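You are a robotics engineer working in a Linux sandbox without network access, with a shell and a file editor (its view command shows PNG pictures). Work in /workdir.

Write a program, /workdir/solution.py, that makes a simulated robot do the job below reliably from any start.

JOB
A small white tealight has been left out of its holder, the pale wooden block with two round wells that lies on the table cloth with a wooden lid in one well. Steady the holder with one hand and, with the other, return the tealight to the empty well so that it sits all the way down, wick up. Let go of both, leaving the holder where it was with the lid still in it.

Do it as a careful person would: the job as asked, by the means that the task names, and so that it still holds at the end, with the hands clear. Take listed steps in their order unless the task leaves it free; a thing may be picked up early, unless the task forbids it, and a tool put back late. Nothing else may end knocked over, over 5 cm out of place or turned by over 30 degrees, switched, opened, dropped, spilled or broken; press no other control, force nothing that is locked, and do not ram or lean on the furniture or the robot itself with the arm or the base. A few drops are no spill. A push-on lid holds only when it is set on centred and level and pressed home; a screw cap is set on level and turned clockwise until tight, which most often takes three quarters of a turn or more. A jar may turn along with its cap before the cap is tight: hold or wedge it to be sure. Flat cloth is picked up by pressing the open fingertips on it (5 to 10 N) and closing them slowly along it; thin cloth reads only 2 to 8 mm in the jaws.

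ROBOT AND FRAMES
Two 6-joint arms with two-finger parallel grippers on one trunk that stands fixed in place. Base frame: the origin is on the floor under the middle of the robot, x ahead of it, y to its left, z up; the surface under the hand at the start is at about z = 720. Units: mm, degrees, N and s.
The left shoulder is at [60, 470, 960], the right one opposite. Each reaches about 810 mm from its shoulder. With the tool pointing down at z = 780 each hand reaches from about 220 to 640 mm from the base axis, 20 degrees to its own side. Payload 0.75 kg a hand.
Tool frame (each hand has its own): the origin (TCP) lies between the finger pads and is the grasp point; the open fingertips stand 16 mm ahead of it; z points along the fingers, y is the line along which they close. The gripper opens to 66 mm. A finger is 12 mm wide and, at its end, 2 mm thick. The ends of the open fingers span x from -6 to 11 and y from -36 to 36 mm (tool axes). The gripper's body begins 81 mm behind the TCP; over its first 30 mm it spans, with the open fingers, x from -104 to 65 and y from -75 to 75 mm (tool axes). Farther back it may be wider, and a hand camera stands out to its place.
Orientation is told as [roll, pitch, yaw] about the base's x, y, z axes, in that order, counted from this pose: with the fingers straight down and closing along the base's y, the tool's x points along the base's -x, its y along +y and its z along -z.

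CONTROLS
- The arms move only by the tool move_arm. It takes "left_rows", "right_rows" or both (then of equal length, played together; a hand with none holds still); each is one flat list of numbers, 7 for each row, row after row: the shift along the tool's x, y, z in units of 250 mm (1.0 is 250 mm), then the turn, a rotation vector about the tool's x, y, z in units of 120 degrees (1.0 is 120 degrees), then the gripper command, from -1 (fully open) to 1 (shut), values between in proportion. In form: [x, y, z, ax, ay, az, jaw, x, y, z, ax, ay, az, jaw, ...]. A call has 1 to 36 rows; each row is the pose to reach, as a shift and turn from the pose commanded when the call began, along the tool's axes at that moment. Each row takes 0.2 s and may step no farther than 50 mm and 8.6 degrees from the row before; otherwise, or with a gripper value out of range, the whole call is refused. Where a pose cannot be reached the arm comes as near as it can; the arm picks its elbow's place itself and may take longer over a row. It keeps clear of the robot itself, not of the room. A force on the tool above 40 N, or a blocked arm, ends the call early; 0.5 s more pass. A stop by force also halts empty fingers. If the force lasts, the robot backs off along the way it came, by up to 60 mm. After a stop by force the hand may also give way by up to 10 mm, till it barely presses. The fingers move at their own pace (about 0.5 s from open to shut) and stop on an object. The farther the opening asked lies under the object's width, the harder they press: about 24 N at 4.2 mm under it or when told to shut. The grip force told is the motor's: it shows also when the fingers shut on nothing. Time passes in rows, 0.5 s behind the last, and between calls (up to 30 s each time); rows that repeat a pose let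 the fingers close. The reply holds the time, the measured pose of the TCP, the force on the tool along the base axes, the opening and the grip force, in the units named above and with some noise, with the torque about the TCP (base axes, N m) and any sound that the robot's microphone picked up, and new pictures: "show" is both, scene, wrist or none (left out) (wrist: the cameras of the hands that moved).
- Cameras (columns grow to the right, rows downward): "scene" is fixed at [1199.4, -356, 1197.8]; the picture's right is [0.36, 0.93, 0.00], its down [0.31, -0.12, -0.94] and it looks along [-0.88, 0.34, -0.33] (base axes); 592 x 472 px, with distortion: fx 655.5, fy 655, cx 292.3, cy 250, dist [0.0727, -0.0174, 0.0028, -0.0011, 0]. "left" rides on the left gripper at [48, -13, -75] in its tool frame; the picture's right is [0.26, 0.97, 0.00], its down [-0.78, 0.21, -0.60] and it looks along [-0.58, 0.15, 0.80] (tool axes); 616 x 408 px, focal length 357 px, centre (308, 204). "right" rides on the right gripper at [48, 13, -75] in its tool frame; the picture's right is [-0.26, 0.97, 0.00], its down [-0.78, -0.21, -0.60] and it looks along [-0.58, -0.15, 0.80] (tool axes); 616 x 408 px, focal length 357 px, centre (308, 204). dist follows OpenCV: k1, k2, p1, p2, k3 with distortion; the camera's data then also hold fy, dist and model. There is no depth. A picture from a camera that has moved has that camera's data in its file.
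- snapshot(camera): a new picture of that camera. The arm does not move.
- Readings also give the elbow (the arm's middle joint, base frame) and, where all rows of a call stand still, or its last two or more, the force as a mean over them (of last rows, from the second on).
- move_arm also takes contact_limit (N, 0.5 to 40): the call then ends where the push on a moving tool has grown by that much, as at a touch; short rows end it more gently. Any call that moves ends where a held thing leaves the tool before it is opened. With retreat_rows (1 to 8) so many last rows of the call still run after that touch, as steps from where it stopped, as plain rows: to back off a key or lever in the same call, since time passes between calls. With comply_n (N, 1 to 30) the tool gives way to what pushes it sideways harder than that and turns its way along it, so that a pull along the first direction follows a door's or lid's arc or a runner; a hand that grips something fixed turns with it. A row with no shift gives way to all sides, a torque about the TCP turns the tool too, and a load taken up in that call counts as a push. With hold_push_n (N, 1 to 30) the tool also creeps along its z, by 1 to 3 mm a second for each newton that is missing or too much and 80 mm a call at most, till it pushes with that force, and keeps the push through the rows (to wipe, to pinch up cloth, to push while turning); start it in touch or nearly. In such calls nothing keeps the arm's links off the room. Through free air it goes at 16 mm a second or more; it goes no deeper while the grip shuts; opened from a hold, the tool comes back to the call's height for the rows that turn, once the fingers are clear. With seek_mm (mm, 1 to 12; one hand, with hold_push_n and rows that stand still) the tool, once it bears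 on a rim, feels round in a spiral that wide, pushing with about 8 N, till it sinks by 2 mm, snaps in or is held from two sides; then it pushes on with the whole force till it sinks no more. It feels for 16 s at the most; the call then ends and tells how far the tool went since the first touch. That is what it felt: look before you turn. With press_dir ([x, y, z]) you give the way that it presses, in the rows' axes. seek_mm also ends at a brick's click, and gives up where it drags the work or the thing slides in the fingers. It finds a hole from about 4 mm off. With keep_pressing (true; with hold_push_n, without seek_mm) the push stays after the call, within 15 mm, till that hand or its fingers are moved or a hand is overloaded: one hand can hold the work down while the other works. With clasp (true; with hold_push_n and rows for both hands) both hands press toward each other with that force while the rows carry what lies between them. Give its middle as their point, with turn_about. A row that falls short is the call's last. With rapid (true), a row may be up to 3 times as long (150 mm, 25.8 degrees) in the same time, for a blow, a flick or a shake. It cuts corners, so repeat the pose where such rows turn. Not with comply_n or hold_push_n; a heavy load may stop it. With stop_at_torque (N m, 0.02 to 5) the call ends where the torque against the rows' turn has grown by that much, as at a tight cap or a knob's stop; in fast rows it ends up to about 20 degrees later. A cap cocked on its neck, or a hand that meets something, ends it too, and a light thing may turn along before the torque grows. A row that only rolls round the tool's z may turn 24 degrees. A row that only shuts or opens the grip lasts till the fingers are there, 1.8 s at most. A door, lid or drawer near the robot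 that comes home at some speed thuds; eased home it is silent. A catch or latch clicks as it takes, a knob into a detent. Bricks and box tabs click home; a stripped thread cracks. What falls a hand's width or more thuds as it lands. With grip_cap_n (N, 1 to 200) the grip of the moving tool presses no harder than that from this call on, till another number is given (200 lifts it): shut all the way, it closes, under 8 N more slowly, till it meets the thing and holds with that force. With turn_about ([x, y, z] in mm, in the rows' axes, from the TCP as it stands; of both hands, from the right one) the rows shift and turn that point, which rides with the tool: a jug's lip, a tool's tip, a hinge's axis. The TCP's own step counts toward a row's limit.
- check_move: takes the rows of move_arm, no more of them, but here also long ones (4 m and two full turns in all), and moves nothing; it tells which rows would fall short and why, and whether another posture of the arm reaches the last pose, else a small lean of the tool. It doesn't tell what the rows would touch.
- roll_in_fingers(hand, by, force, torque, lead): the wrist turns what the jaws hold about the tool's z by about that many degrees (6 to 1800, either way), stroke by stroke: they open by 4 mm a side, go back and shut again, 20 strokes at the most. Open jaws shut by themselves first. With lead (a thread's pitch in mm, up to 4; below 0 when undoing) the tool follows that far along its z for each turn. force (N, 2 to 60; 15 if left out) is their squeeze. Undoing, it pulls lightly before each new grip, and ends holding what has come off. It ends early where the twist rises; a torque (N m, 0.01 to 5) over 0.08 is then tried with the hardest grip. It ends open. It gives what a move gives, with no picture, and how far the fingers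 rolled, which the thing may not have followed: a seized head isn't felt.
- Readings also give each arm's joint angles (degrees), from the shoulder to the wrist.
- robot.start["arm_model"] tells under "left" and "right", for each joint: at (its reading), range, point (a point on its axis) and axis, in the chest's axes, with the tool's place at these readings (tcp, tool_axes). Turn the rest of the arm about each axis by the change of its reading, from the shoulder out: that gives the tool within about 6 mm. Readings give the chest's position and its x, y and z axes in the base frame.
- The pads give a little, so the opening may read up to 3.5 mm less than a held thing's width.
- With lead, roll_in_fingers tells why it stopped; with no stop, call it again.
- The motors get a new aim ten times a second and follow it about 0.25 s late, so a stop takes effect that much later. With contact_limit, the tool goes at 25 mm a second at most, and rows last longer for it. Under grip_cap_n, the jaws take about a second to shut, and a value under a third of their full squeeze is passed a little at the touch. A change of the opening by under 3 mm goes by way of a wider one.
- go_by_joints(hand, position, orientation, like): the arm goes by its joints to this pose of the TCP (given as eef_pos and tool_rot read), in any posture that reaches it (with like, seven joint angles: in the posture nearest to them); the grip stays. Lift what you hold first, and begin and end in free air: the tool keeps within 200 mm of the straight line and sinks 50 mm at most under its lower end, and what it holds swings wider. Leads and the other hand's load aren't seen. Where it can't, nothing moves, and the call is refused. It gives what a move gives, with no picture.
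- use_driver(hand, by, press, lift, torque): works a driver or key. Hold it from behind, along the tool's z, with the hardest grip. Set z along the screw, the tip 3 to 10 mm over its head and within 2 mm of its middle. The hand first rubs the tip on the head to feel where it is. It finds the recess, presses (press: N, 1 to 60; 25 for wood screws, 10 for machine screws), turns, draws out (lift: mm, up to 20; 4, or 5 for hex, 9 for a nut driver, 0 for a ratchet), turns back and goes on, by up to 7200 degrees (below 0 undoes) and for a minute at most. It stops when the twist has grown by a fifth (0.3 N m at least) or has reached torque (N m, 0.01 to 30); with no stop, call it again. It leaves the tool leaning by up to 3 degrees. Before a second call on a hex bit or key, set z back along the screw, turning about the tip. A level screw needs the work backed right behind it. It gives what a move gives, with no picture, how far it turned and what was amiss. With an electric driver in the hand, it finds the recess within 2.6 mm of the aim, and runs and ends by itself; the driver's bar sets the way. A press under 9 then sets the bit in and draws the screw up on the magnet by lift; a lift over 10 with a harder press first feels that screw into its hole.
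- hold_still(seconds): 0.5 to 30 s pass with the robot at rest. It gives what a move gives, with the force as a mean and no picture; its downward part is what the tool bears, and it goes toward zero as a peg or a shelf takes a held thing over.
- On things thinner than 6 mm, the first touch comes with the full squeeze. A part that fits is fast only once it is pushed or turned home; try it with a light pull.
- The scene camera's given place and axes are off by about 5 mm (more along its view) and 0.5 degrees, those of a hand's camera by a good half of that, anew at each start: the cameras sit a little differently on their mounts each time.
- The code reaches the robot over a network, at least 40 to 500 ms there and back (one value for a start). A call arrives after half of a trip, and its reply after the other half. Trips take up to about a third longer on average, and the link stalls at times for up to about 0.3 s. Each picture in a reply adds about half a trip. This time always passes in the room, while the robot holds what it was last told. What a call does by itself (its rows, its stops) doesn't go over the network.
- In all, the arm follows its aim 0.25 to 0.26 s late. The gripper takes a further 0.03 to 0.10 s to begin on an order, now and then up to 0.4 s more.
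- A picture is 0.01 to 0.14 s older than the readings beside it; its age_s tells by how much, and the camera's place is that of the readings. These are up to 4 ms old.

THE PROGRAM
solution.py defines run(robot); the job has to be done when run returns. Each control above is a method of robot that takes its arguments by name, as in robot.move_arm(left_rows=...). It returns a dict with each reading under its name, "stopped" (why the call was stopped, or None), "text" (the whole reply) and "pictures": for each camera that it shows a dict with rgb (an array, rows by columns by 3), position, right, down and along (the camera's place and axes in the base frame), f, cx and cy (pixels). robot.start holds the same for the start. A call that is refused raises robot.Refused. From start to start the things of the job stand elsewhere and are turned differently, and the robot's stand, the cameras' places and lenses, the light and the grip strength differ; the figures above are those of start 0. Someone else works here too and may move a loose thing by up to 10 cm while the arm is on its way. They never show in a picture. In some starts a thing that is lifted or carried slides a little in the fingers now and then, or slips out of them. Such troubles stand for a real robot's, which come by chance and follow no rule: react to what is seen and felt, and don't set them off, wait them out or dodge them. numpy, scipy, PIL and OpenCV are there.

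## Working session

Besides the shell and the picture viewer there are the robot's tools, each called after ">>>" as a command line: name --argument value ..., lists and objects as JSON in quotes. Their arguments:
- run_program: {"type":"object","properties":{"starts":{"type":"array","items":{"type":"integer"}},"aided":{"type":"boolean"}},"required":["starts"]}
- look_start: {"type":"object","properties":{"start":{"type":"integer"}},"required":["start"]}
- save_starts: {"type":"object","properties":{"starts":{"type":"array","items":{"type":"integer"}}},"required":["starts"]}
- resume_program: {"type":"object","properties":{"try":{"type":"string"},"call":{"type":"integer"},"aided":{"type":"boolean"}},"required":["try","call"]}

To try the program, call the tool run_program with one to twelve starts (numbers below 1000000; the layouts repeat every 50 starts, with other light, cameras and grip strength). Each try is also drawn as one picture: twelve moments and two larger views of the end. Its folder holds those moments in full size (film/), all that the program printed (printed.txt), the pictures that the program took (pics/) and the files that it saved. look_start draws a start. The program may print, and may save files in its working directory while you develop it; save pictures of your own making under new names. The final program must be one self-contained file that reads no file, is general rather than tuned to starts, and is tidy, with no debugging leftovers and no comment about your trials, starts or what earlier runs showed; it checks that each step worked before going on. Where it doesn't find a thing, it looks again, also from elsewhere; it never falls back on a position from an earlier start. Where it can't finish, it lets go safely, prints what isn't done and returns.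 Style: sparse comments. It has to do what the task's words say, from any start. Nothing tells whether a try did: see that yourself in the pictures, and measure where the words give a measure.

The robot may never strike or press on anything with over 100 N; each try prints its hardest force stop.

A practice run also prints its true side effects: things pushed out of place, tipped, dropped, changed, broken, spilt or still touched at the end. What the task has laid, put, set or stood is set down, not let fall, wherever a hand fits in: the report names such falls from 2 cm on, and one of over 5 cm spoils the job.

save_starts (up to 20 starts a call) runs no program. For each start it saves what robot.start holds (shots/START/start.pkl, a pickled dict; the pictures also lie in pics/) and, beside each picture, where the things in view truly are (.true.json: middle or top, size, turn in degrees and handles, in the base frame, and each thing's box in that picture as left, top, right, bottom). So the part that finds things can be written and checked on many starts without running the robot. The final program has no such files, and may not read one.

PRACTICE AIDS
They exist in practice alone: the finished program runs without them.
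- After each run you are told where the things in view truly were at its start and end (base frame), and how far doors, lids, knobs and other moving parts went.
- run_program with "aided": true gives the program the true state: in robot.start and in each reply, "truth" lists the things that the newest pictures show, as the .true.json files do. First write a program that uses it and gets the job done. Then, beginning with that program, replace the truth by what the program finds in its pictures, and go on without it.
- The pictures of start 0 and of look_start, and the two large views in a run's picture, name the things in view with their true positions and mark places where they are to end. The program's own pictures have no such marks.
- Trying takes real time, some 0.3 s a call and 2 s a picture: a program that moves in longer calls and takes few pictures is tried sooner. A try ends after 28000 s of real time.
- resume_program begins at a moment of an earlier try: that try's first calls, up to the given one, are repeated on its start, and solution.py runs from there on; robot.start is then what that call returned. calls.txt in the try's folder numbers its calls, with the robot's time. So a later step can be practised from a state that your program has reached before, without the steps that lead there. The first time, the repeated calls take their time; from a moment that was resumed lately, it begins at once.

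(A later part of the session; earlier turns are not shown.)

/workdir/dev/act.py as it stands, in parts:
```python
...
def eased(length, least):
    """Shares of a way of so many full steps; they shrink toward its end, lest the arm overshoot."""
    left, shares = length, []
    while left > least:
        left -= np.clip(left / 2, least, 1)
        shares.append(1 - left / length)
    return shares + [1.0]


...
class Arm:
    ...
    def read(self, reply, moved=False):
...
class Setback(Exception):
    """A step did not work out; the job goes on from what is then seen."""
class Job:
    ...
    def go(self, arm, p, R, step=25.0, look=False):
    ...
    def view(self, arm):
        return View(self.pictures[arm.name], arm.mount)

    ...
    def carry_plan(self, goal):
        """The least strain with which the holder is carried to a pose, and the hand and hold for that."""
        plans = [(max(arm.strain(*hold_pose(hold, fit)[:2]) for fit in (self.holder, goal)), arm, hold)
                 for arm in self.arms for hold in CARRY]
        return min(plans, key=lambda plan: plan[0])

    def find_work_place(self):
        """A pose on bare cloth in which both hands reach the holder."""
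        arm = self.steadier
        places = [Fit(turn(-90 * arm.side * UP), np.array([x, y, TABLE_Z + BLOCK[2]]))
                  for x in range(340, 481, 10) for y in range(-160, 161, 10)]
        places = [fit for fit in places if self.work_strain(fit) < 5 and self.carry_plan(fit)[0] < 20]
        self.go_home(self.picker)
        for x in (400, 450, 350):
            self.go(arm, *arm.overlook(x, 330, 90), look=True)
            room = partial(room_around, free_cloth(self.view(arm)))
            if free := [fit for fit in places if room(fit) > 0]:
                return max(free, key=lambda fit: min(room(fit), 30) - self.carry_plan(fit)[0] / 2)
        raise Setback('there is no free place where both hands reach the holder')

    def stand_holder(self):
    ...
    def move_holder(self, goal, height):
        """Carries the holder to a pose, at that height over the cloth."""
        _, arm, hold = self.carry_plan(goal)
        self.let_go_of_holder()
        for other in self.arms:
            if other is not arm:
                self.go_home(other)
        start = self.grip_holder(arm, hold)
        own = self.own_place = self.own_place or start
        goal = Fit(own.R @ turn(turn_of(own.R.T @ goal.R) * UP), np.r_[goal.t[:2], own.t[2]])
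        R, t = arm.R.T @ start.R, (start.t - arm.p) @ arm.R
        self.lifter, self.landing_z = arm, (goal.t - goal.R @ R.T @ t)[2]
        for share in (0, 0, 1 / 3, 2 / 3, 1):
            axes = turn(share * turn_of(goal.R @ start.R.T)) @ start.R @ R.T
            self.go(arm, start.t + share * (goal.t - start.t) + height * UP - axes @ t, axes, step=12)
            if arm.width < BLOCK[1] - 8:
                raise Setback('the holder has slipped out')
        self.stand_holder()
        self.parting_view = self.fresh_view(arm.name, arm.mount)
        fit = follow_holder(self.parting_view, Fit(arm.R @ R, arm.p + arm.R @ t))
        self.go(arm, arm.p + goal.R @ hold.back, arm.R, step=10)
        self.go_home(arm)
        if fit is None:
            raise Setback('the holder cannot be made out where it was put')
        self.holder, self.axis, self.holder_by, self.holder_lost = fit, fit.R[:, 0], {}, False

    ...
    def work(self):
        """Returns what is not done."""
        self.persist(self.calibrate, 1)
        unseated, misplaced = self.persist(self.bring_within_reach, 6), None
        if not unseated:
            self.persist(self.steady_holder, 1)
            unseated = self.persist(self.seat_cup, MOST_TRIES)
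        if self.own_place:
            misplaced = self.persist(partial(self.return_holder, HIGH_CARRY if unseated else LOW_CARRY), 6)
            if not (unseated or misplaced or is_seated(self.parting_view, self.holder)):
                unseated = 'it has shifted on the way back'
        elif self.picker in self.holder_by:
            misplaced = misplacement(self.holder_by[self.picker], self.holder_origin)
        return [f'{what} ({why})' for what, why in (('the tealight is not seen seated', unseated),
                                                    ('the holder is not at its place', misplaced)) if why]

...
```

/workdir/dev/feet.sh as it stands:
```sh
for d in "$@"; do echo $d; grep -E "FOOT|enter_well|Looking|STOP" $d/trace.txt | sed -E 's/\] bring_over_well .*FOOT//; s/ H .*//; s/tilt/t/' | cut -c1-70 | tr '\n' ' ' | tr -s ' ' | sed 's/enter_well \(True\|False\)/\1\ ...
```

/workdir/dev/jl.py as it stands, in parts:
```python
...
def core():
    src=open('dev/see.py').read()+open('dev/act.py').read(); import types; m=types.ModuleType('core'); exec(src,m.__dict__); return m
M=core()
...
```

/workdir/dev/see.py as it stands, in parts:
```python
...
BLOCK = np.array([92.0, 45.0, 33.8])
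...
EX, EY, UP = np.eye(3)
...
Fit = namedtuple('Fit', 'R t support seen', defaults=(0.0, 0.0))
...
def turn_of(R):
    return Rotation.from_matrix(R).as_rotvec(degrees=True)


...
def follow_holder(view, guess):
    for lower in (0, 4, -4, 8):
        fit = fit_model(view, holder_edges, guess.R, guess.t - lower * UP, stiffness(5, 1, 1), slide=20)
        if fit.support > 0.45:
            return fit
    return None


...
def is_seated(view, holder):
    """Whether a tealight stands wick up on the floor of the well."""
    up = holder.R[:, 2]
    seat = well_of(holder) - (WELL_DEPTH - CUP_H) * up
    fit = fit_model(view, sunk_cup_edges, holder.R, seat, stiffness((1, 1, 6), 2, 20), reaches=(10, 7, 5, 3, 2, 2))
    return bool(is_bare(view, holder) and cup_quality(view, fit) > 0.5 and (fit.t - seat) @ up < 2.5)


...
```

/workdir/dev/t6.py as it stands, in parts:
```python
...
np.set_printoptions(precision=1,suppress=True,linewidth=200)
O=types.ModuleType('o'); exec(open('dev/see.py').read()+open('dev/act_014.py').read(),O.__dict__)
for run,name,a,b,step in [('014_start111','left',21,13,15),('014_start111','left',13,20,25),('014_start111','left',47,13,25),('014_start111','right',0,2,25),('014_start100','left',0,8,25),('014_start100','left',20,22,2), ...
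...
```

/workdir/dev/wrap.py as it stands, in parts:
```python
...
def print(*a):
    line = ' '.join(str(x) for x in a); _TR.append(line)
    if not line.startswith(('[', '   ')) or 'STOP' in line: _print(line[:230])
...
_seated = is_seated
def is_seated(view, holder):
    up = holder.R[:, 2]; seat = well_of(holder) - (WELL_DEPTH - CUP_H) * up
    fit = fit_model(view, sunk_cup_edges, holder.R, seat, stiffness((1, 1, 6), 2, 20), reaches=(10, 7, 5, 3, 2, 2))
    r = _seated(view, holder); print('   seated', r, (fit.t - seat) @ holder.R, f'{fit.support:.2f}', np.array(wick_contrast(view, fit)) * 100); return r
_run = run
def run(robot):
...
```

```bash
cd /workdir && python3 - <<'EOF'
import re
s=open('dev/see.py').read(); a=open('dev/act.py').read()
def rep(t,o,n):
    assert t.count(o)==1,o
    return t.replace(o,n)
s=rep(s,"for lower in (0, 4, -4, 8):","for lower in (0, 4, -4, 8, 12, 16):")
s=rep(s,"def is_seated(view, holder):","def is_seated(view, holder, tolerance=2.5):")
s=rep(s,"(fit.t - seat) @ up < 2.5)","(fit.t - seat) @ up < tolerance)")
a=rep(a,"while left > least:","while left > 1.01 * least:")
a=rep(a,"""            if free := [fit for fit in places if room(fit) > 0]:
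                return max(free, key=lambda fit: min(room(fit), 30) - self.carry_plan(fit)[0] / 2)
""","""            if free := [fit for fit in places if room(fit) > 0]:
                return min(free, key=lambda fit: self.carry_plan(fit)[0] / 2 - min(room(fit), 30)
                           + np.linalg.norm(fit.t - self.picker.shoulder) / 5)
""")
a=rep(a,"""            self.go(arm, start.t + share * (goal.t - start.t) + height * UP - axes @ t, axes, step=12)
            if arm.width < BLOCK[1] - 8:
                raise Setback('the holder has slipped out')
""","""            self.go(arm, start.t + share * (goal.t - start.t) + height * UP - axes @ t, axes, step=12, look=True)
            if arm.width < BLOCK[1] - 8:
                raise Setback('the holder has slipped out')
            if held := follow_holder(self.view(arm), Fit(arm.R @ R, arm.p + arm.R @ t)):
                R, t = arm.R.T @ held.R, (held.t - arm.p) @ arm.R
                self.landing_z = (goal.t - goal.R @ R.T @ t)[2]
""")
a=rep(a,"is_seated(self.parting_view, self.holder))","is_seated(self.parting_view, self.holder, 6))")
open('dev/see.py','w').write(s); open('dev/act.py','w').write(a)
w=open('dev/wrap.py').read()
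w=rep(w,"def is_seated(view, holder):","def is_seated(view, holder, *a):")
w=rep(w,"r = _seated(view, holder);","r = _seated(view, holder, *a);")
w=rep(w,"_run = run","""_follow = follow_holder
def follow_holder(view, guess):
    r = _follow(view, guess); print('   follow', None if r is None else f'{r.t - guess.t} {turn_of(r.R @ guess.R.T)} {r.support:.2f}/{r.seen:.2f}'); return r
_run = run""")
open('dev/wrap.py','w').write(w)
EOF
cat dev/see.py dev/act.py dev/wrap.py > solution.py && python3 -c "import ast;ast.parse(open('solution.py').read())"
```

```text
(no output)
```

>>> run_program --starts '[87,137,187,537,587,687]' --aided true

```text
start 87: the program ran to its end; ended at 181 s after 78 calls; force stops 0; side effects: none; picture: runs/033_start87/film.png
truly, at the start (base frame, mm): wooden holder block middle [226.0, -297.0, 736.0], turned -135.0 degrees; tealight middle [279.0, -115.0, 728.0], turned 14.0 degrees; block top [241.0, -282.0, 735.0], turned -135.0 degrees; round wooden lid middle [211.0, -312.0, 740.0], turned -135.0 degrees; sanding block middle [368.0, -509.0, 735.0], turned -60.0 degrees; beeswax block middle [262.0, -587.0, 732.0], turned -123.0 degrees
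truly, at the end (base frame, mm): wooden holder block middle [230.0, -293.0, 736.0], turned -136.0 degrees; tealight middle [245.0, -277.0, 743.0], turned -4.0 degrees; block top [245.0, -278.0, 735.0], turned -136.0 degrees; round wooden lid middle [214.0, -308.0, 740.0], turned -136.0 degrees; sanding block middle [368.0, -509.0, 735.0], turned -60.0 degrees; beeswax block middle [262.0, -587.0, 732.0], turned -123.0 degrees; felt waxing block middle [516.0, -262.0, 735.0], turned -143.0 degrees
The tealight sits in its well.

start 137: the program ran to its end; ended at 209 s after 86 calls; force stops 0; side effects: none; picture: runs/033_start137/film.png
truly, at the start (base frame, mm): wooden holder block middle [226.0, -297.0, 736.0], turned -135.0 degrees; tealight middle [279.0, -115.0, 728.0], turned 14.0 degrees; block top [241.0, -282.0, 735.0], turned -135.0 degrees; round wooden lid middle [211.0, -312.0, 740.0], turned -135.0 degrees; sanding block middle [368.0, -509.0, 735.0], turned -60.0 degrees; felt waxing block middle [516.0, -262.0, 735.0], turned -143.0 degrees; beeswax block middle [262.0, -587.0, 732.0], turned -123.0 degrees
truly, at the end (base frame, mm): wooden holder block middle [229.0, -293.0, 736.0], turned -135.0 degrees; tealight middle [245.0, -278.0, 743.0], turned -28.0 degrees; block top [244.0, -278.0, 735.0], turned -135.0 degrees; round wooden lid middle [214.0, -308.0, 740.0], turned -135.0 degrees; sanding block middle [368.0, -509.0, 735.0], turned -60.0 degrees; felt waxing block middle [516.0, -262.0, 735.0], turned -143.0 degrees; beeswax block middle [262.0, -587.0, 732.0], turned -123.0 degrees
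Looking again: the tealight is no longer where it was
The tealight sits in its well.

start 187: the program ran to its end; ended at 232 s after 85 calls; force stops 0; side effects: none; picture: runs/033_start187/film.png
truly, at the start (base frame, mm): wooden holder block middle [226.0, -297.0, 736.0], turned -135.0 degrees; tealight middle [279.0, -115.0, 728.0], turned 14.0 degrees; block top [241.0, -282.0, 735.0], turned -135.0 degrees; round wooden lid middle [211.0, -312.0, 740.0], turned -135.0 degrees; sanding block middle [368.0, -509.0, 735.0], turned -60.0 degrees; beeswax block middle [262.0, -587.0, 732.0], turned -123.0 degrees; felt waxing block middle [516.0, -262.0, 735.0], turned -143.0 degrees
truly, at the end (base frame, mm): wooden holder block middle [229.0, -294.0, 736.0], turned -135.0 degrees; tealight middle [244.0, -279.0, 743.0], turned 0.0 degrees; block top [244.0, -279.0, 735.0], turned -135.0 degrees; round wooden lid middle [213.0, -309.0, 740.0], turned -135.0 degrees; sanding block middle [368.0, -509.0, 735.0], turned -60.0 degrees; beeswax block middle [262.0, -587.0, 732.0], turned -123.0 degrees; felt waxing block middle [516.0, -262.0, 735.0], turned -143.0 degrees
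Looking again: the tealight is no longer where it was
The tealight sits in its well.

start 537: the program ran to its end; ended at 218 s after 80 calls; force stops 0; side effects: none; picture: runs/033_start537/film.png
truly, at the start (base frame, mm): wooden holder block middle [226.0, -297.0, 736.0], turned -135.0 degrees; tealight middle [279.0, -115.0, 728.0], turned 14.0 degrees; block top [241.0, -282.0, 735.0], turned -135.0 degrees; sanding block middle [368.0, -509.0, 735.0], turned -60.0 degrees; beeswax block middle [262.0, -587.0, 732.0], turned -123.0 degrees; round wooden lid middle [211.0, -312.0, 740.0], turned -135.0 degrees; felt waxing block middle [516.0, -262.0, 735.0], turned -143.0 degrees
truly, at the end (base frame, mm): wooden holder block middle [230.0, -292.0, 736.0], turned -135.0 degrees; tealight middle [246.0, -277.0, 743.0], turned -4.0 degrees; block top [246.0, -277.0, 735.0], turned -135.0 degrees; sanding block middle [368.0, -509.0, 735.0], turned -60.0 degrees; beeswax block middle [262.0, -587.0, 732.0], turned -123.0 degrees; round wooden lid middle [215.0, -307.0, 740.0], turned -135.0 degrees; felt waxing block middle [516.0, -262.0, 735.0], turned -143.0 degrees
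The tealight sits in its well.

start 587: the program ran to its end; ended at 196 s after 82 calls; force stops 0; side effects: none; picture: runs/033_start587/film.png
truly, at the start (base frame, mm): wooden holder block middle [226.0, -297.0, 736.0], turned -135.0 degrees; tealight middle [279.0, -115.0, 728.0], turned 14.0 degrees; block top [242.0, -282.0, 735.0], turned -135.0 degrees; sanding block middle [368.0, -509.0, 735.0], turned -60.0 degrees; beeswax block middle [262.0, -587.0, 732.0], turned -123.0 degrees; round wooden lid middle [211.0, -312.0, 740.0], turned -135.0 degrees; felt waxing block middle [516.0, -262.0, 735.0], turned -143.0 degrees; small carton middle [222.0, -826.0, 775.0], turned -132.0 degrees
truly, at the end (base frame, mm): wooden holder block middle [232.0, -290.0, 736.0], turned -134.0 degrees; tealight middle [247.0, -274.0, 743.0], turned -3.0 degrees; block top [247.0, -275.0, 735.0], turned -134.0 degrees; sanding block middle [368.0, -509.0, 735.0], turned -60.0 degrees; beeswax block middle [262.0, -587.0, 732.0], turned -123.0 degrees; round wooden lid middle [217.0, -305.0, 740.0], turned -134.0 degrees; felt waxing block middle [516.0, -262.0, 735.0], turned -143.0 degrees; small carton middle [222.0, -826.0, 775.0], turned -132.0 degrees
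The tealight sits in its well.

start 687: the program ran to its end; ended at 219 s after 91 calls; force stops 0; side effects: none; picture: runs/033_start687/film.png
truly, at the start (base frame, mm): wooden holder block middle [226.0, -297.0, 736.0], turned -135.0 degrees; tealight middle [279.0, -115.0, 728.0], turned 14.0 degrees; block top [241.0, -282.0, 735.0], turned -135.0 degrees; round wooden lid middle [211.0, -312.0, 740.0], turned -135.0 degrees; sanding block middle [368.0, -509.0, 735.0], turned -60.0 degrees; felt waxing block middle [516.0, -262.0, 735.0], turned -143.0 degrees; beeswax block middle [262.0, -587.0, 732.0], turned -123.0 degrees
truly, at the end (base frame, mm): wooden holder block middle [229.0, -294.0, 736.0], turned -135.0 degrees; tealight middle [244.0, -278.0, 743.0], turned -8.0 degrees; block top [244.0, -279.0, 735.0], turned -135.0 degrees; round wooden lid middle [213.0, -309.0, 740.0], turned -133.0 degrees; sanding block middle [368.0, -509.0, 735.0], turned -60.0 degrees; beeswax block middle [262.0, -587.0, 732.0], turned -123.0 degrees; felt waxing block middle [516.0, -262.0, 735.0], turned -143.0 degrees
   STOP 11 stopped in row 4 (right hand): the held thing left the tool; the commanded pose is now the measured one
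Looking again: the right hand was stopped: stopped in row 4 (right hand): the held thing left the tool; the commanded pose is now the measured one
The tealight sits in its well.
```

```bash
cd /workdir && for r in 87 137 187 537 587 687; do echo "== $r"; grep "follow\|find_work\|set_jaws right\|Looking\|seated" runs/033_start$r/trace.txt | cut -c1-110; done | head -220
```

```text
== 87
[3] find_work_place [ 400.  -120.   753.8] 11
   follow [ 0.6 -2.4  1.4] [ 0.4  0.1 -0. ] 0.84/0.79
   follow [ 0.3 -1.   1.3] [ 0.5  0.5 -0. ] 0.75/0.69
   follow [ 0.  -0.6 -0. ] [ 0.5 -0.2 -0.3] 0.69/0.65
[8] set_jaws right 0 -> 44.7
   follow [ 0.4 -0.4 -1.1] [-0.6  0.4 -0.3] 0.67/0.65
   follow [-0.1  0.1  0.7] [-0.7  0.6 -0.3] 0.62/0.66
   follow [-0.2 -0.1  0.1] [-0.2  0.2 -0.1] 0.67/0.66
   follow [0.3 0.3 0.3] [-0.1  0.1  0. ] 0.71/0.66
   follow [ 0.3  0.2 -0.3] [0.1 0.1 0.1] 0.66/0.66
[16] set_jaws right 66.0 -> 66.0
   follow [0.7 0.2 0.6] [-1.3 -0.1  0.2] 0.62/0.66
   follow [-1.5 -0.4  0.1] [-0.1  0.  -0.1] 0.94/0.96
   follow [-1.3  0.4  0.2] [0.2 0.1 0.3] 1.00/1.00
   follow [-0.1 -0.   0.5] [-0.1 -0.  -0.2] 1.00/1.00
[24] set_jaws right 0 -> 44.5
   seated False [-0.1  0.4 -5.1] 0.08 [35.7 43.4]
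[27] set_jaws right 66.0 -> 66.0
   follow [-1.5  0.7 -0. ] [ 0.2 -0.2  0. ] 0.97/0.94
   follow [-1.1  0.2  0.6] [0.3 0.1 0.2] 1.00/1.00
   follow [-0.4  0.1  0.3] [-0.2 -0.1 -0.1] 1.00/1.00
[42] set_jaws right 0 -> 44.7
   seated True [-0.4  0.4 -0.9] 0.65 [58.9  1.3]
[54] set_jaws right 66.0 -> 66.0
   seated True [-0.   0.   1.2] 0.97 [54.7  1. ]
   follow [ 1.2 -0.9  1.5] [-0.4  0.3 -0.2] 0.86/0.79
   follow [ 0.7 -0.8 -0.5] [-1.1 -0.3 -0.1] 0.72/0.69
   follow [ 0.1 -0.1 -0. ] [-0.5 -0.4  0.1] 0.65/0.66
[67] set_jaws right 0 -> 44.7
   follow [ 0.5 -0.5  0.4] [-0.3  0.1 -0.5] 0.65/0.66
   follow [ 0.  -0.1  0.4] [-0.3  0.2 -0.2] 0.70/0.66
   follow [-0.4 -0.2 -0.3] [-0.3  0.4 -0. ] 0.74/0.65
   follow [-0.3  0.2  0.3] [-0.   0.2 -0.1] 0.73/0.66
   follow [-0.  -0.1 -0. ] [0.2 0.3 0. ] 0.71/0.66
[75] set_jaws right 66.0 -> 66.0
   follow [0.5 0.5 0.5] [-1.2  0.9  0.1] 0.68/0.66
   seated True [-0.4  0.6  3.1] 0.99 [48.8  1.5]
== 137
[3] find_work_place [ 410.  -120.   753.8] 12
   follow [ 0.7 -2.2  0.9] [-0.1  0.3 -0.1] 0.84/0.79
   follow [-0.  -1.1  1.6] [ 0.7  0.4 -0.2] 0.75/0.68
   follow [ 0.  -0.7 -0. ] [ 0.4  0.1 -0. ] 0.73/0.66
[8] set_jaws right 0 -> 44.5
   follow [-0.1  0.1 -0.7] [-1.4  0.7 -0.1] 0.62/0.66
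   follow [-0.1  0.1  0.5] [-0.3  0.5 -0.3] 0.67/0.66
   follow [-0.2  0.  -0. ] [-0.1  0.4 -0.1] 0.63/0.66
   follow [-0.5 -0.2  0.4] [-0.1  0.   0. ] 0.67/0.66
   follow [-0.   0.  -0.4] [-0.   0.1  0. ] 0.66/0.66
[16] set_jaws right 66.0 -> 65.9
   follow [-0.9  0.1 -0.9] [-1.5  0.7  0. ] 0.64/0.66
   follow [-1.7 -0.2 -0. ] [-0.1  0.  -0. ] 0.98/0.96
   follow [-1.   0.2  0.1] [0.2 0.3 0.3] 1.00/1.00
   follow [-0.3  0.4  0.4] [-0.  -0.1 -0.6] 1.00/0.99
[24] set_jaws right 0 -> 44.5
   seated False [-0.5  0.8 -1.3] 0.04 [46.  44.7]
[27] set_jaws right 66.0 -> 65.9
Looking again: the tealight is no longer where it was
   seated False [-0.2  0.1  5.6] 0.10 [17.  46.4]
   follow [-1.6 -0.2  0.5] [ 0.  -0.2 -0.3] 0.97/0.93
   follow [-0.8  0.6  0.6] [0.3 0.  0.3] 1.00/1.00
   follow [-0.4  0.2 -0.1] [-0.2 -0.  -0.4] 1.00/1.00
[48] set_jaws right 0 -> 44.5
   seated True [-0.  -0.4 -1.1] 0.75 [51.7  1.3]
[62] set_jaws right 66.0 -> 65.9
   seated True [ 0.1 -0.3 -0.9] 0.75 [45.7  1. ]
   follow [ 1.4 -1.2  0.7] [ 0.2 -0.1  0. ] 0.89/0.79
   follow [ 0.2 -0.8  0.8] [-1.6 -0.4 -0.5] 0.73/0.73
   follow [ 0.7 -0.4 -0.2] [-0.9 -0.4 -0.5] 0.58/0.66
[75] set_jaws right 0 -> 44.5
   follow [-1.3 -0.4  0.5] [0.3 0.  0.4] 0.63/0.66
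   follow [-0.3 -0.2 -0.3] [ 0.2 -0.1  0. ] 0.63/0.66
   follow [0.6 0.2 0.3] [0.1 0.  0. ] 0.66/0.66
   follow [ 0.5  0.1 -0. ] [-0.1  0.5 -0.2] 0.65/0.66
   follow [ 0.1  0.3 -0.2] [-0.2  0.2 -0.1] 0.72/0.66
[83] set_jaws right 66.0 -> 65.9
   follow [1.  0.6 1.2] [-0.4 -0.   0.5] 0.75/0.65
   seated True [-0.3 -0.2  1.9] 1.00 [44.   1.6]
== 187
[3] find_work_place [ 410.  -110.   753.8] 15
   follow [ 1.1 -2.9  1. ] [ 0.3  0.1 -0.1] 0.84/0.78
   follow [ 0.3 -1.2  1. ] [ 0.3  0.4 -0.1] 0.73/0.68
   follow [ 0.5 -0.7 -0.1] [ 0.1 -0.1 -0.3] 0.76/0.63
[8] set_jaws right 0 -> 44.5
   follow [-0.4  0.  -0.4] [-1.3  0.6  0.5] 0.65/0.63
   follow [0.1 0.2 0.2] [-0.4  0.4 -0.2] 0.64/0.63
   follow [-0.3  0.4  0.1] [-0.   0.1  0. ] 0.63/0.63
   follow [ 0.2  0.4 -0.1] [-0.1  0.1  0.1] 0.68/0.63
   follow [-0.   0.  -0.1] [ 0.   0.1 -0. ] 0.69/0.63
[16] set_jaws right 66.0 -> 66.0
   follow [-0.3  0.4 -0.8] [-1.2 -0.3  0.2] 0.64/0.63
   follow [-1.3 -0.3 -0.1] [-0.1  0.   0.1] 0.96/0.94
   follow [-0.7  0.5  0.4] [0.2 0.  0. ] 1.00/0.98
   follow [0.1 0.5 0.3] [-0.1 -0.  -0.2] 1.00/1.00
[24] set_jaws right 0 -> 44.5
   seated False [-0.2  0.2  5.4] 0.10 [15.3 42.4]
[27] set_jaws right 66.0 -> 66.0
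Looking again: the tealight is no longer where it was
   seated False [-0.3  0.3  5.4] 0.11 [17.3 45.5]
   follow [-1.5  0.7  0.1] [ 0.2 -0.   0.1] 0.99/0.92
   follow [-0.5  0.6  0.4] [0.1 0.  0.1] 1.00/0.98
   follow [-0.2  0.2  0.4] [-0.1 -0.  -0.1] 1.00/1.00
[48] set_jaws right 0 -> 44.5
   seated True [-0.3  0.4 -0.8] 0.68 [62.7  1.3]
[61] set_jaws right 66.0 -> 66.0
   seated True [-0.5  0.1 -0.5] 0.72 [59.4  0.8]
   follow [ 1.7 -0.7  1.2] [-0.3  0.3 -0.1] 0.81/0.77
   follow [ 0.7 -0.5 -1.1] [-0.8 -0.3 -0. ] 0.67/0.67
   follow [ 0.9 -0.7  0.3] [-0.4  0.5 -0.2] 0.69/0.60
[74] set_jaws right 0 -> 44.5
   follow [ 0.7 -0.3  0.2] [-0.3 -0.  -0.6] 0.70/0.62
   follow [-0.  -0.2  0.1] [-0.3 -0.1 -0. ] 0.72/0.62
   follow [ 0.   0.1 -0. ] [-0.3  0.  -0.1] 0.76/0.62
   follow [-0.1 -0.6  0.3] [-0.2  0.   0. ] 0.79/0.62
   follow [0.1 0.2 0.4] [-0.2  0.1 -0.1] 0.72/0.62
[82] set_jaws right 66.0 -> 65.6
   follow [-0.3  0.5  0.6] [-1.8  0.5  0.1] 0.69/0.63
   seated True [-0.3 -0.1  2.8] 1.00 [54.7  1.7]
== 537
[3] find_work_place [ 400.  -120.   753.8] 14
   follow [ 0.7 -2.8  1. ] [ 0.2 -0.  -0. ] 0.84/0.77
   follow [ 0.1 -1.2  0.9] [ 0.5  0.4 -0.2] 0.78/0.68
   follow [ 0.1 -0.7  0.5] [-0.1  0.2 -0.2] 0.77/0.64
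[8] set_jaws right 0 -> 44.5
   follow [-0.1 -0.8 -1.3] [ 0.1  0.1 -0.8] 0.64/0.63
   follow [ 0.2 -0.1  0.1] [ 0.1  0.3 -0.1] 0.62/0.63
   follow [-0.4 -0.3  0.2] [0.  0.1 0.1] 0.64/0.62
   follow [-0.2  0.2 -0.3] [-0.   0.1 -0. ] 0.65/0.63
   follow [-0.5 -0.4  0.1] [-0.  0. -0.] 0.60/0.63
[16] set_jaws right 66.0 -> 66.0
   follow [ 0.6  1.7 -1.3] [-1.2 -0.1  0.5] 0.62/0.64
   follow [-1.6 -0.6 -0.1] [-0.1 -0.1 -0.1] 0.98/0.94
   follow [-1.1  0.5  0.3] [0.1 0.1 0.3] 1.00/1.00
   follow [-0.6 -0.1  0.3] [ 0.  -0.1 -0. ] 1.00/1.00
[24] set_jaws right 0 -> 44.5
   seated False [-0.2  0.2  5.5] 0.11 [17.4 44. ]
[27] set_jaws right 66.0 -> 66.0
   follow [-1.6  0.4 -0. ] [ 0.  -0.1  0.1] 0.97/0.95
   follow [-0.9  0.4  0.6] [0.2 0.1 0.2] 1.00/1.00
   follow [-0.7 -0.   0.3] [ 0. -0. -0.] 1.00/1.00
[42] set_jaws right 0 -> 44.5
   seated True [-0.3 -0.  -0.8] 0.82 [56.3  1.1]
[56] set_jaws right 66.0 -> 66.0
   seated True [ 0.1 -0.2 -0.4] 0.78 [64.6  0.9]
   follow [ 1.5 -1.2  0.9] [-0.3  0.1 -0. ] 0.83/0.79
   follow [ 0.5 -0.5 -0.5] [-0.8  0.1 -0.3] 0.77/0.69
   follow [ 0.2 -0.2  0.2] [-0.8 -0.2 -0.1] 0.68/0.66
[69] set_jaws right 0 -> 44.5
   follow [ 0.2 -0.2  0.3] [-0.6  0.2 -0.3] 0.67/0.65
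   follow [-0.6  0.1  0.5] [-0.2  0.2 -0.1] 0.70/0.65
   follow [ 0.4 -0.1  0.4] [-0.2  0.5 -0.2] 0.68/0.65
   follow [ 0.4 -0.3 -0.1] [ 0.2  0.5 -0. ] 0.67/0.64
   follow [-0.   0.3  0.4] [0.1 0.3 0.1] 0.74/0.65
[77] set_jaws right 66.0 -> 66.0
   follow [2.1 1.4 1.9] [-0.  -0.1  0.6] 0.70/0.65
   seated True [-0.3  0.1  1.8] 1.00 [44.3  1.5]
== 587
[3] find_work_place [ 400.  -120.   753.8] 3
   follow [ 0.7 -2.5  1.5] [-0.3  0.7 -0.1] 0.86/0.74
   follow [-0.3 -0.8  0.8] [ 0.2  0.6 -0.2] 0.78/0.68
   follow [ 0.3 -0.9  0.4] [-0.  -0.  -0.3] 0.78/0.60
[8] set_jaws right 0 -> 44.5
   follow [ 0.3 -0.2 -1.4] [-0.4  0.3  0.4] 0.69/0.60
   follow [-0.7 -0.   0.3] [-0.9  0.2 -0.3] 0.70/0.60
   follow [0.3 0.2 0.6] [-0.4 -0.  -0.2] 0.65/0.60
   follow [ 0.4 -0.2 -0.3] [-0.1  0.   0. ] 0.69/0.60
   follow [ 0.   0.3 -0.1] [-0.   0.   0.1] 0.71/0.60
[16] set_jaws right 66.0 -> 66.0
   follow [-0.8 -0.3 -0.3] [-1.  -0.4  0. ] 0.62/0.60
   follow [-1.5 -0.7 -0.2] [-0.1  0.1 -0. ] 0.98/0.94
   follow [-1.2  0.4  0.2] [0.1 0.2 0.2] 1.00/0.98
   follow [-0.5 -0.1  0.4] [-0.1 -0.1 -0.2] 1.00/1.00
[24] set_jaws right 0 -> 44.5
   seated False [-0.6  0.8  5. ] 0.11 [16.8 45. ]
[28] set_jaws right 66.0 -> 66.0
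   follow [-1.7  0.3 -0.2] [ 0.1 -0.1 -0. ] 0.98/0.94
   follow [-1.1  0.6  0.3] [0.2 0.2 0.3] 1.00/1.00
   follow [-0.2 -0.   0.4] [-0.1 -0.1 -0.3] 1.00/1.00
[42] set_jaws right 0 -> 44.5
   seated True [-0.4 -0.1 -0.8] 0.80 [58.6  1.2]
[58] set_jaws right 66.0 -> 66.0
   seated True [-0.4 -0.1 -0.7] 0.85 [62.4  0.9]
   follow [ 1.5 -1.2  0.5] [-0.4  0.2 -0.1] 0.80/0.76
   follow [ 0.4 -0.8  0.2] [-0.6  0.4 -0.1] 0.67/0.66
   follow [ 0.1 -0.9  0.7] [-0.4  0.4 -0.2] 0.66/0.63
[71] set_jaws right 0 -> 44.5
   follow [ 1.9 -0.5 -1. ] [ 0.6  0.5 -0.7] 0.63/0.62
   follow [ 0.5 -0.2  0.3] [0.3 0.5 0. ] 0.66/0.63
   follow [-0.3  0.5 -0.3] [-0.9 -0.4 -0.3] 0.71/0.63
   follow None
   follow [  6.1   6.9 -17.9] [0.  1.  1.7] 0.74/0.67
[79] set_jaws right 66.0 -> 66.0
   follow [-0.6 -0.1 -1.1] [-0.3 -0.  -0.5] 0.81/0.71
   seated True [-0.2  0.3  1.4] 1.00 [52.   1.7]
== 687
[3] find_work_place [ 400.  -120.   753.8] 3
   follow [ 0.7 -2.4  1.5] [-0.4  0.4 -0.1] 0.86/0.82
   follow [ 0.2 -1.1  1.1] [0.5 0.4 0.1] 0.74/0.72
   follow [ 0.1 -1.  -0.2] [ 0.6 -0.3 -0.7] 0.76/0.67
[8] set_jaws right 0 -> 44.5
   follow [  2.    3.6 -25.6] [ 0.7 -0.2  0. ] 0.71/0.69
   follow None
Looking again: the right hand was stopped: stopped in row 4 (right hand): the held thing left the tool; the co
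[12] set_jaws right 66.0 -> 65.9
[13] set_jaws right 66.0 -> 65.9
[16] find_work_place [ 400.  -120.   753.8] 1
   follow [ 1.  -2.2  1.2] [-0.6  0.3 -0. ] 0.85/0.85
   follow [ 0.1 -1.1  0.9] [ 0.   0.2 -0. ] 0.74/0.73
   follow [ 0.2 -0.8 -0.1] [-0.7  0.8 -0.4] 0.63/0.66
[21] set_jaws right 0 -> 44.5
   follow [-0.  -0.7  0.8] [-0.3  0.4 -1. ] 0.63/0.65
   follow [-0.4  0.1  0.8] [ 0.   0.8 -0.4] 0.70/0.64
   follow [ 0.5  0.3 -0.1] [-0.1  0.4  0. ] 0.70/0.65
   follow [ 0.3 -0.1  0.1] [ 0.   0.1 -0. ] 0.67/0.65
   follow [-0.1 -0.6 -0.7] [ 1.1  0.5 -0.1] 0.66/0.65
[29] set_jaws right 66.0 -> 65.9
   follow [1.  2.9 0.6] [-0.2  1.2 -0.9] 0.53/0.68
   follow [-0.9 -0.3  0.2] [-0.1  0.   0.1] 0.92/0.98
   follow [-1.2  0.6  0.6] [0.3 0.1 0.4] 1.00/1.00
   follow [-0.4 -0.4  0.5] [ 0.1 -0.1 -0.1] 1.00/1.00
```

```bash
cd /workdir && sh dev/feet.sh runs/033_* | cut -c1-330; sed -n 1,40p runs/033_start687/trace.txt | cut -c1-150
```

```text
runs/033_start137
Looking again: the tealight is no longer where it was [49 [-10.4 5.7 16.2] t 1.4 [50 [-2.5 2.2 9.6] t 1.2 [51 [-3.6 -0.2 5.5] t 0.2 [52 [-0.5 -0.7 1.2] t 0.9 [53 [-1.4 0.9 0.8] t 0.5 [54 [-0.7 0.5 4.5] t 0.8 [55 [ 0.3 -0.4 1. ] t 0.7 [56 [-1.8 -0.5 -5.6] t 0.9 [56] True
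 
runs/033_start187
Looking again: the tealight is no longer where it was [49 [-10.6 5.5 11.9] t 1.1 [50 [-8.1 4.9 16.1] t 1.4 [51 [-4.2 1.2 11. ] t 0.4 [52 [-1.8 1.2 4.3] t 1.2 [53 [-1.5 0.2 1.7] t 1.1 [54 [ 0.1 -0.5 -1.6] t 0.5 [55 [-0.1 -0.5 -4.8] t 1.0 [55] True
 
runs/033_start537
[43 [-10.2 6. 14.6] t 1.2 [44 [-5.1 1.7 7.8] t 1.6 [45 [-1.7 0.5 5.1] t 0.4 [46 [-0.7 1.2 1.2] t 0.6 [47 [ 0.7 -0.2 2. ] t 1.1 [48 [-1.6 -0.5 1.8] t 0.6 [49 [-1.3 0.2 -1.2] t 0.7 [50 [-0.9 0.3 -6.4] t 0.6 [50] True
 
runs/033_start587
[43 [-10.5 5.8 12.5] t 1.0 [44 [-4.7 2.4 4.4] t 0.6 [45 [-1.7 0.6 5.7] t 0.6 [46 [ 1. -1.2 2.8] t 0.3 [47 [-3.3 -0.4 1.7] t 0.4 [48 [-1.4 1.2 1.3] t 0.3 [49 [-0.9 -0. 1.5] t 0.6 [50 [ 0.2 -0.3 -0.5] t 2.1 [51 [-2.5 -0.5 -2.5] t 1.2 [52 [-0.9 0.5 -7.8] t 1.3 [52] True
 
runs/033_start687
 STOP 11 stopped in row 4 (right hand): the held thing left the tool Looking again: the right hand was stopped: stopped in row 4 (right han [56 [-10.1 5.1 13.2] t 1.7 [57 [-4.8 2.1 10. ] t 0.3 [58 [-0.5 -0. 6.1] t 1.0 [59 [-1.6 -0.4 1.6] t 0.8 [60 [-0.9 0.2 -1.5] t 1.3 [61 [-0.8 -1. -5.1] t 0.7 [61] True
 
runs/033_start87
[43 [-11. 5.1 14. ] t 1.5 [44 [-3.7 2. 10.4] t 0.5 [45 [-1.3 0.7 6.2] t 0.9 [46 [-1.5 -0.5 1.8] t 0.7 [47 [-1.5 -0.5 -2.3] t 1.0 [48 [ 0.1 0.3 -6.6] t 1.0 [48] True
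 
      truth 1 [('woo', [226.0, -297.0, 736.0], 0), ('tea', [279.0, -115.0, 728.0], 0)]
[1] search_holder [ 223.  -303.1  748.8] ax [-0.3 -0.3] 0.90/0.89
[1] find holder [ 223.  -303.1  748.8] ax [-0.3 -0.3] 0.90/0.89
[2] go left [287.3 120.  918.6] miss [ 0.4 -0.5 -2.3] [ 0.3  0.2 -0.1] q5 69
[3] go right [ 400. -330.  970.] miss [-0.5  1.  -2. ] [-0.3  0.2 -0.2] q5 81
[3] find_work_place [ 400.  -120.   753.8] 3
[4] go right [ 227.8 -298.4  842.4] miss [ 1.1 -0.8  2.5] [ 0.1 -0.2  0.4] q5 58
[4] search_holder [ 225.4 -292.2  746.9] ax [-1.4 -1.2] 0.86/0.96
[5] go right [ 235.7 -280.9  794. ] miss [-0.2 -0.7 -0.5] [-0.2  0.1 -0.1] q5 48
   follow [ 0.7 -2.4  1.5] [-0.4  0.4 -0.1] 0.86/0.82
[6] go right [ 241.8 -277.7  762.4] miss [ 1.1 -0.9 -0.7] [ 0.  -0.1 -0. ] q5 43
   follow [ 0.2 -1.1  1.1] [0.5 0.4 0.1] 0.74/0.72
[7] go right [ 245.  -275.6  743.6] miss [-0.4 -0.  -0.1] [-0.1  0.1 -0.2] q5 40
   follow [ 0.1 -1.  -0.2] [ 0.6 -0.3 -0.7] 0.76/0.67
[7] close_in [ 226.5 -296.8  749.2] ax [-0.8 -1.9] 0.76/0.67
      truth 8 [('woo', [226.0, -297.0, 737.0], 0), ('tea', [279.0, -115.0, 728.0], 0)]
[8] set_jaws right 0 -> 44.5
      truth 9 [('woo', [229.0, -295.0, 739.0], 3), ('tea', [279.0, -115.0, 728.0], 0)]
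[9] go right [ 244.9 -274.5  773.5] miss [-0.3 -0.9 -1.8] [-0.3  0.4 -0. ] q5 46
   follow [  2.    3.6 -25.6] [ 0.7 -0.2  0. ] 0.71/0.69
      truth 10 [('woo', [232.0, -292.0, 756.0], 27), ('tea', [279.0, -115.0, 728.0], 0)]
[10] go right [ 242.8 -278.   798.8] miss [-1.8 -0.2 -2.4] [-0.1  0.1  0.2] q5 50
   follow None
   STOP 11 stopped in row 4 (right hand): the held thing left the tool; the commanded pose is now the measured one
      truth 11 [('woo', [244.0, -288.0, 736.0], 0), ('tea', [279.0, -115.0, 728.0], 0)]
Looking again: the right hand was stopped: stopped in row 4 (right hand): the held thing left the tool; the commanded pose is now the measured one
[12] set_jaws right 66.0 -> 65.9
[13] set_jaws right 66.0 -> 65.9
[14] go right [ 245.2 -273.8  820. ] miss [-0.4 -0.7  1.1] [ 0.1 -0.1  0.1] q5 56
[15] search_holder [ 241.8 -293.7  749.4] ax [-0.4 -0.3] 0.94/0.93
[15] find holder [ 241.8 -293.7  749.4] ax [-0.4 -0.3] 0.94/0.93
[16] go right [ 400. -330.  970.] miss [-1.2 -1.2  1.6] [ 1.  -0.1 -0.2] q5 81
[16] find_work_place [ 400.  -120.   753.8] 1
[17] go right [ 246.7 -289.4  842.9] miss [ 2.1 -0.8  1.7] [-0.1 -0.6  0.3] q5 59
[17] search_holder [ 242.9 -283.6  747.1] ax [-1.4 -1.5] 0.85/0.99
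[18] go right [ 254.1 -273.5  794.2] miss [-0.6  0.3  0.3] [-0.4  0.2 -0.3] q5 50
   follow [ 1.  -2.2  1.2] [-0.6  0.3 -0. ] 0.85/0.85
[19] go right [ 260.8 -270.3  762.3] miss [-0.  -0.5 -0.6] [0.2 0.1 0.1] q5 45
   follow [ 0.1 -1.1  0.9] [ 0.   0.2 -0. ] 0.74/0.73
[20] go right [ 264.3 -268.3  743.3] miss [1.2 0.3 0.4] [-0.2  0.1  0.3] q5 43
```

```bash
cd /workdir && python3 - <<'EOF'
a=open('dev/act.py').read()
def rep(t,o,n):
    assert t.count(o)==1,o
    return t.replace(o,n)
a=rep(a,"""        self.lifter, self.landing_z = arm, (goal.t - goal.R @ R.T @ t)[2]
""","""        self.lifter, self.landing_z, gripped_at = arm, (goal.t - goal.R @ R.T @ t)[2], t
""")
a=rep(a,"""                self.landing_z = (goal.t - goal.R @ R.T @ t)[2]
        self.stand_holder()
""","""                self.landing_z = (goal.t - goal.R @ R.T @ t)[2]
            if np.linalg.norm(t - gripped_at) > 8:
                raise Setback('the holder slides in the fingers')
        self.stand_holder()
""")
open('dev/act.py','w').write(a)
EOF
cat dev/see.py dev/act.py dev/wrap.py > solution.py && python3 -c "import ast;ast.parse(open('solution.py').read())"
```

```text
(no output)
```

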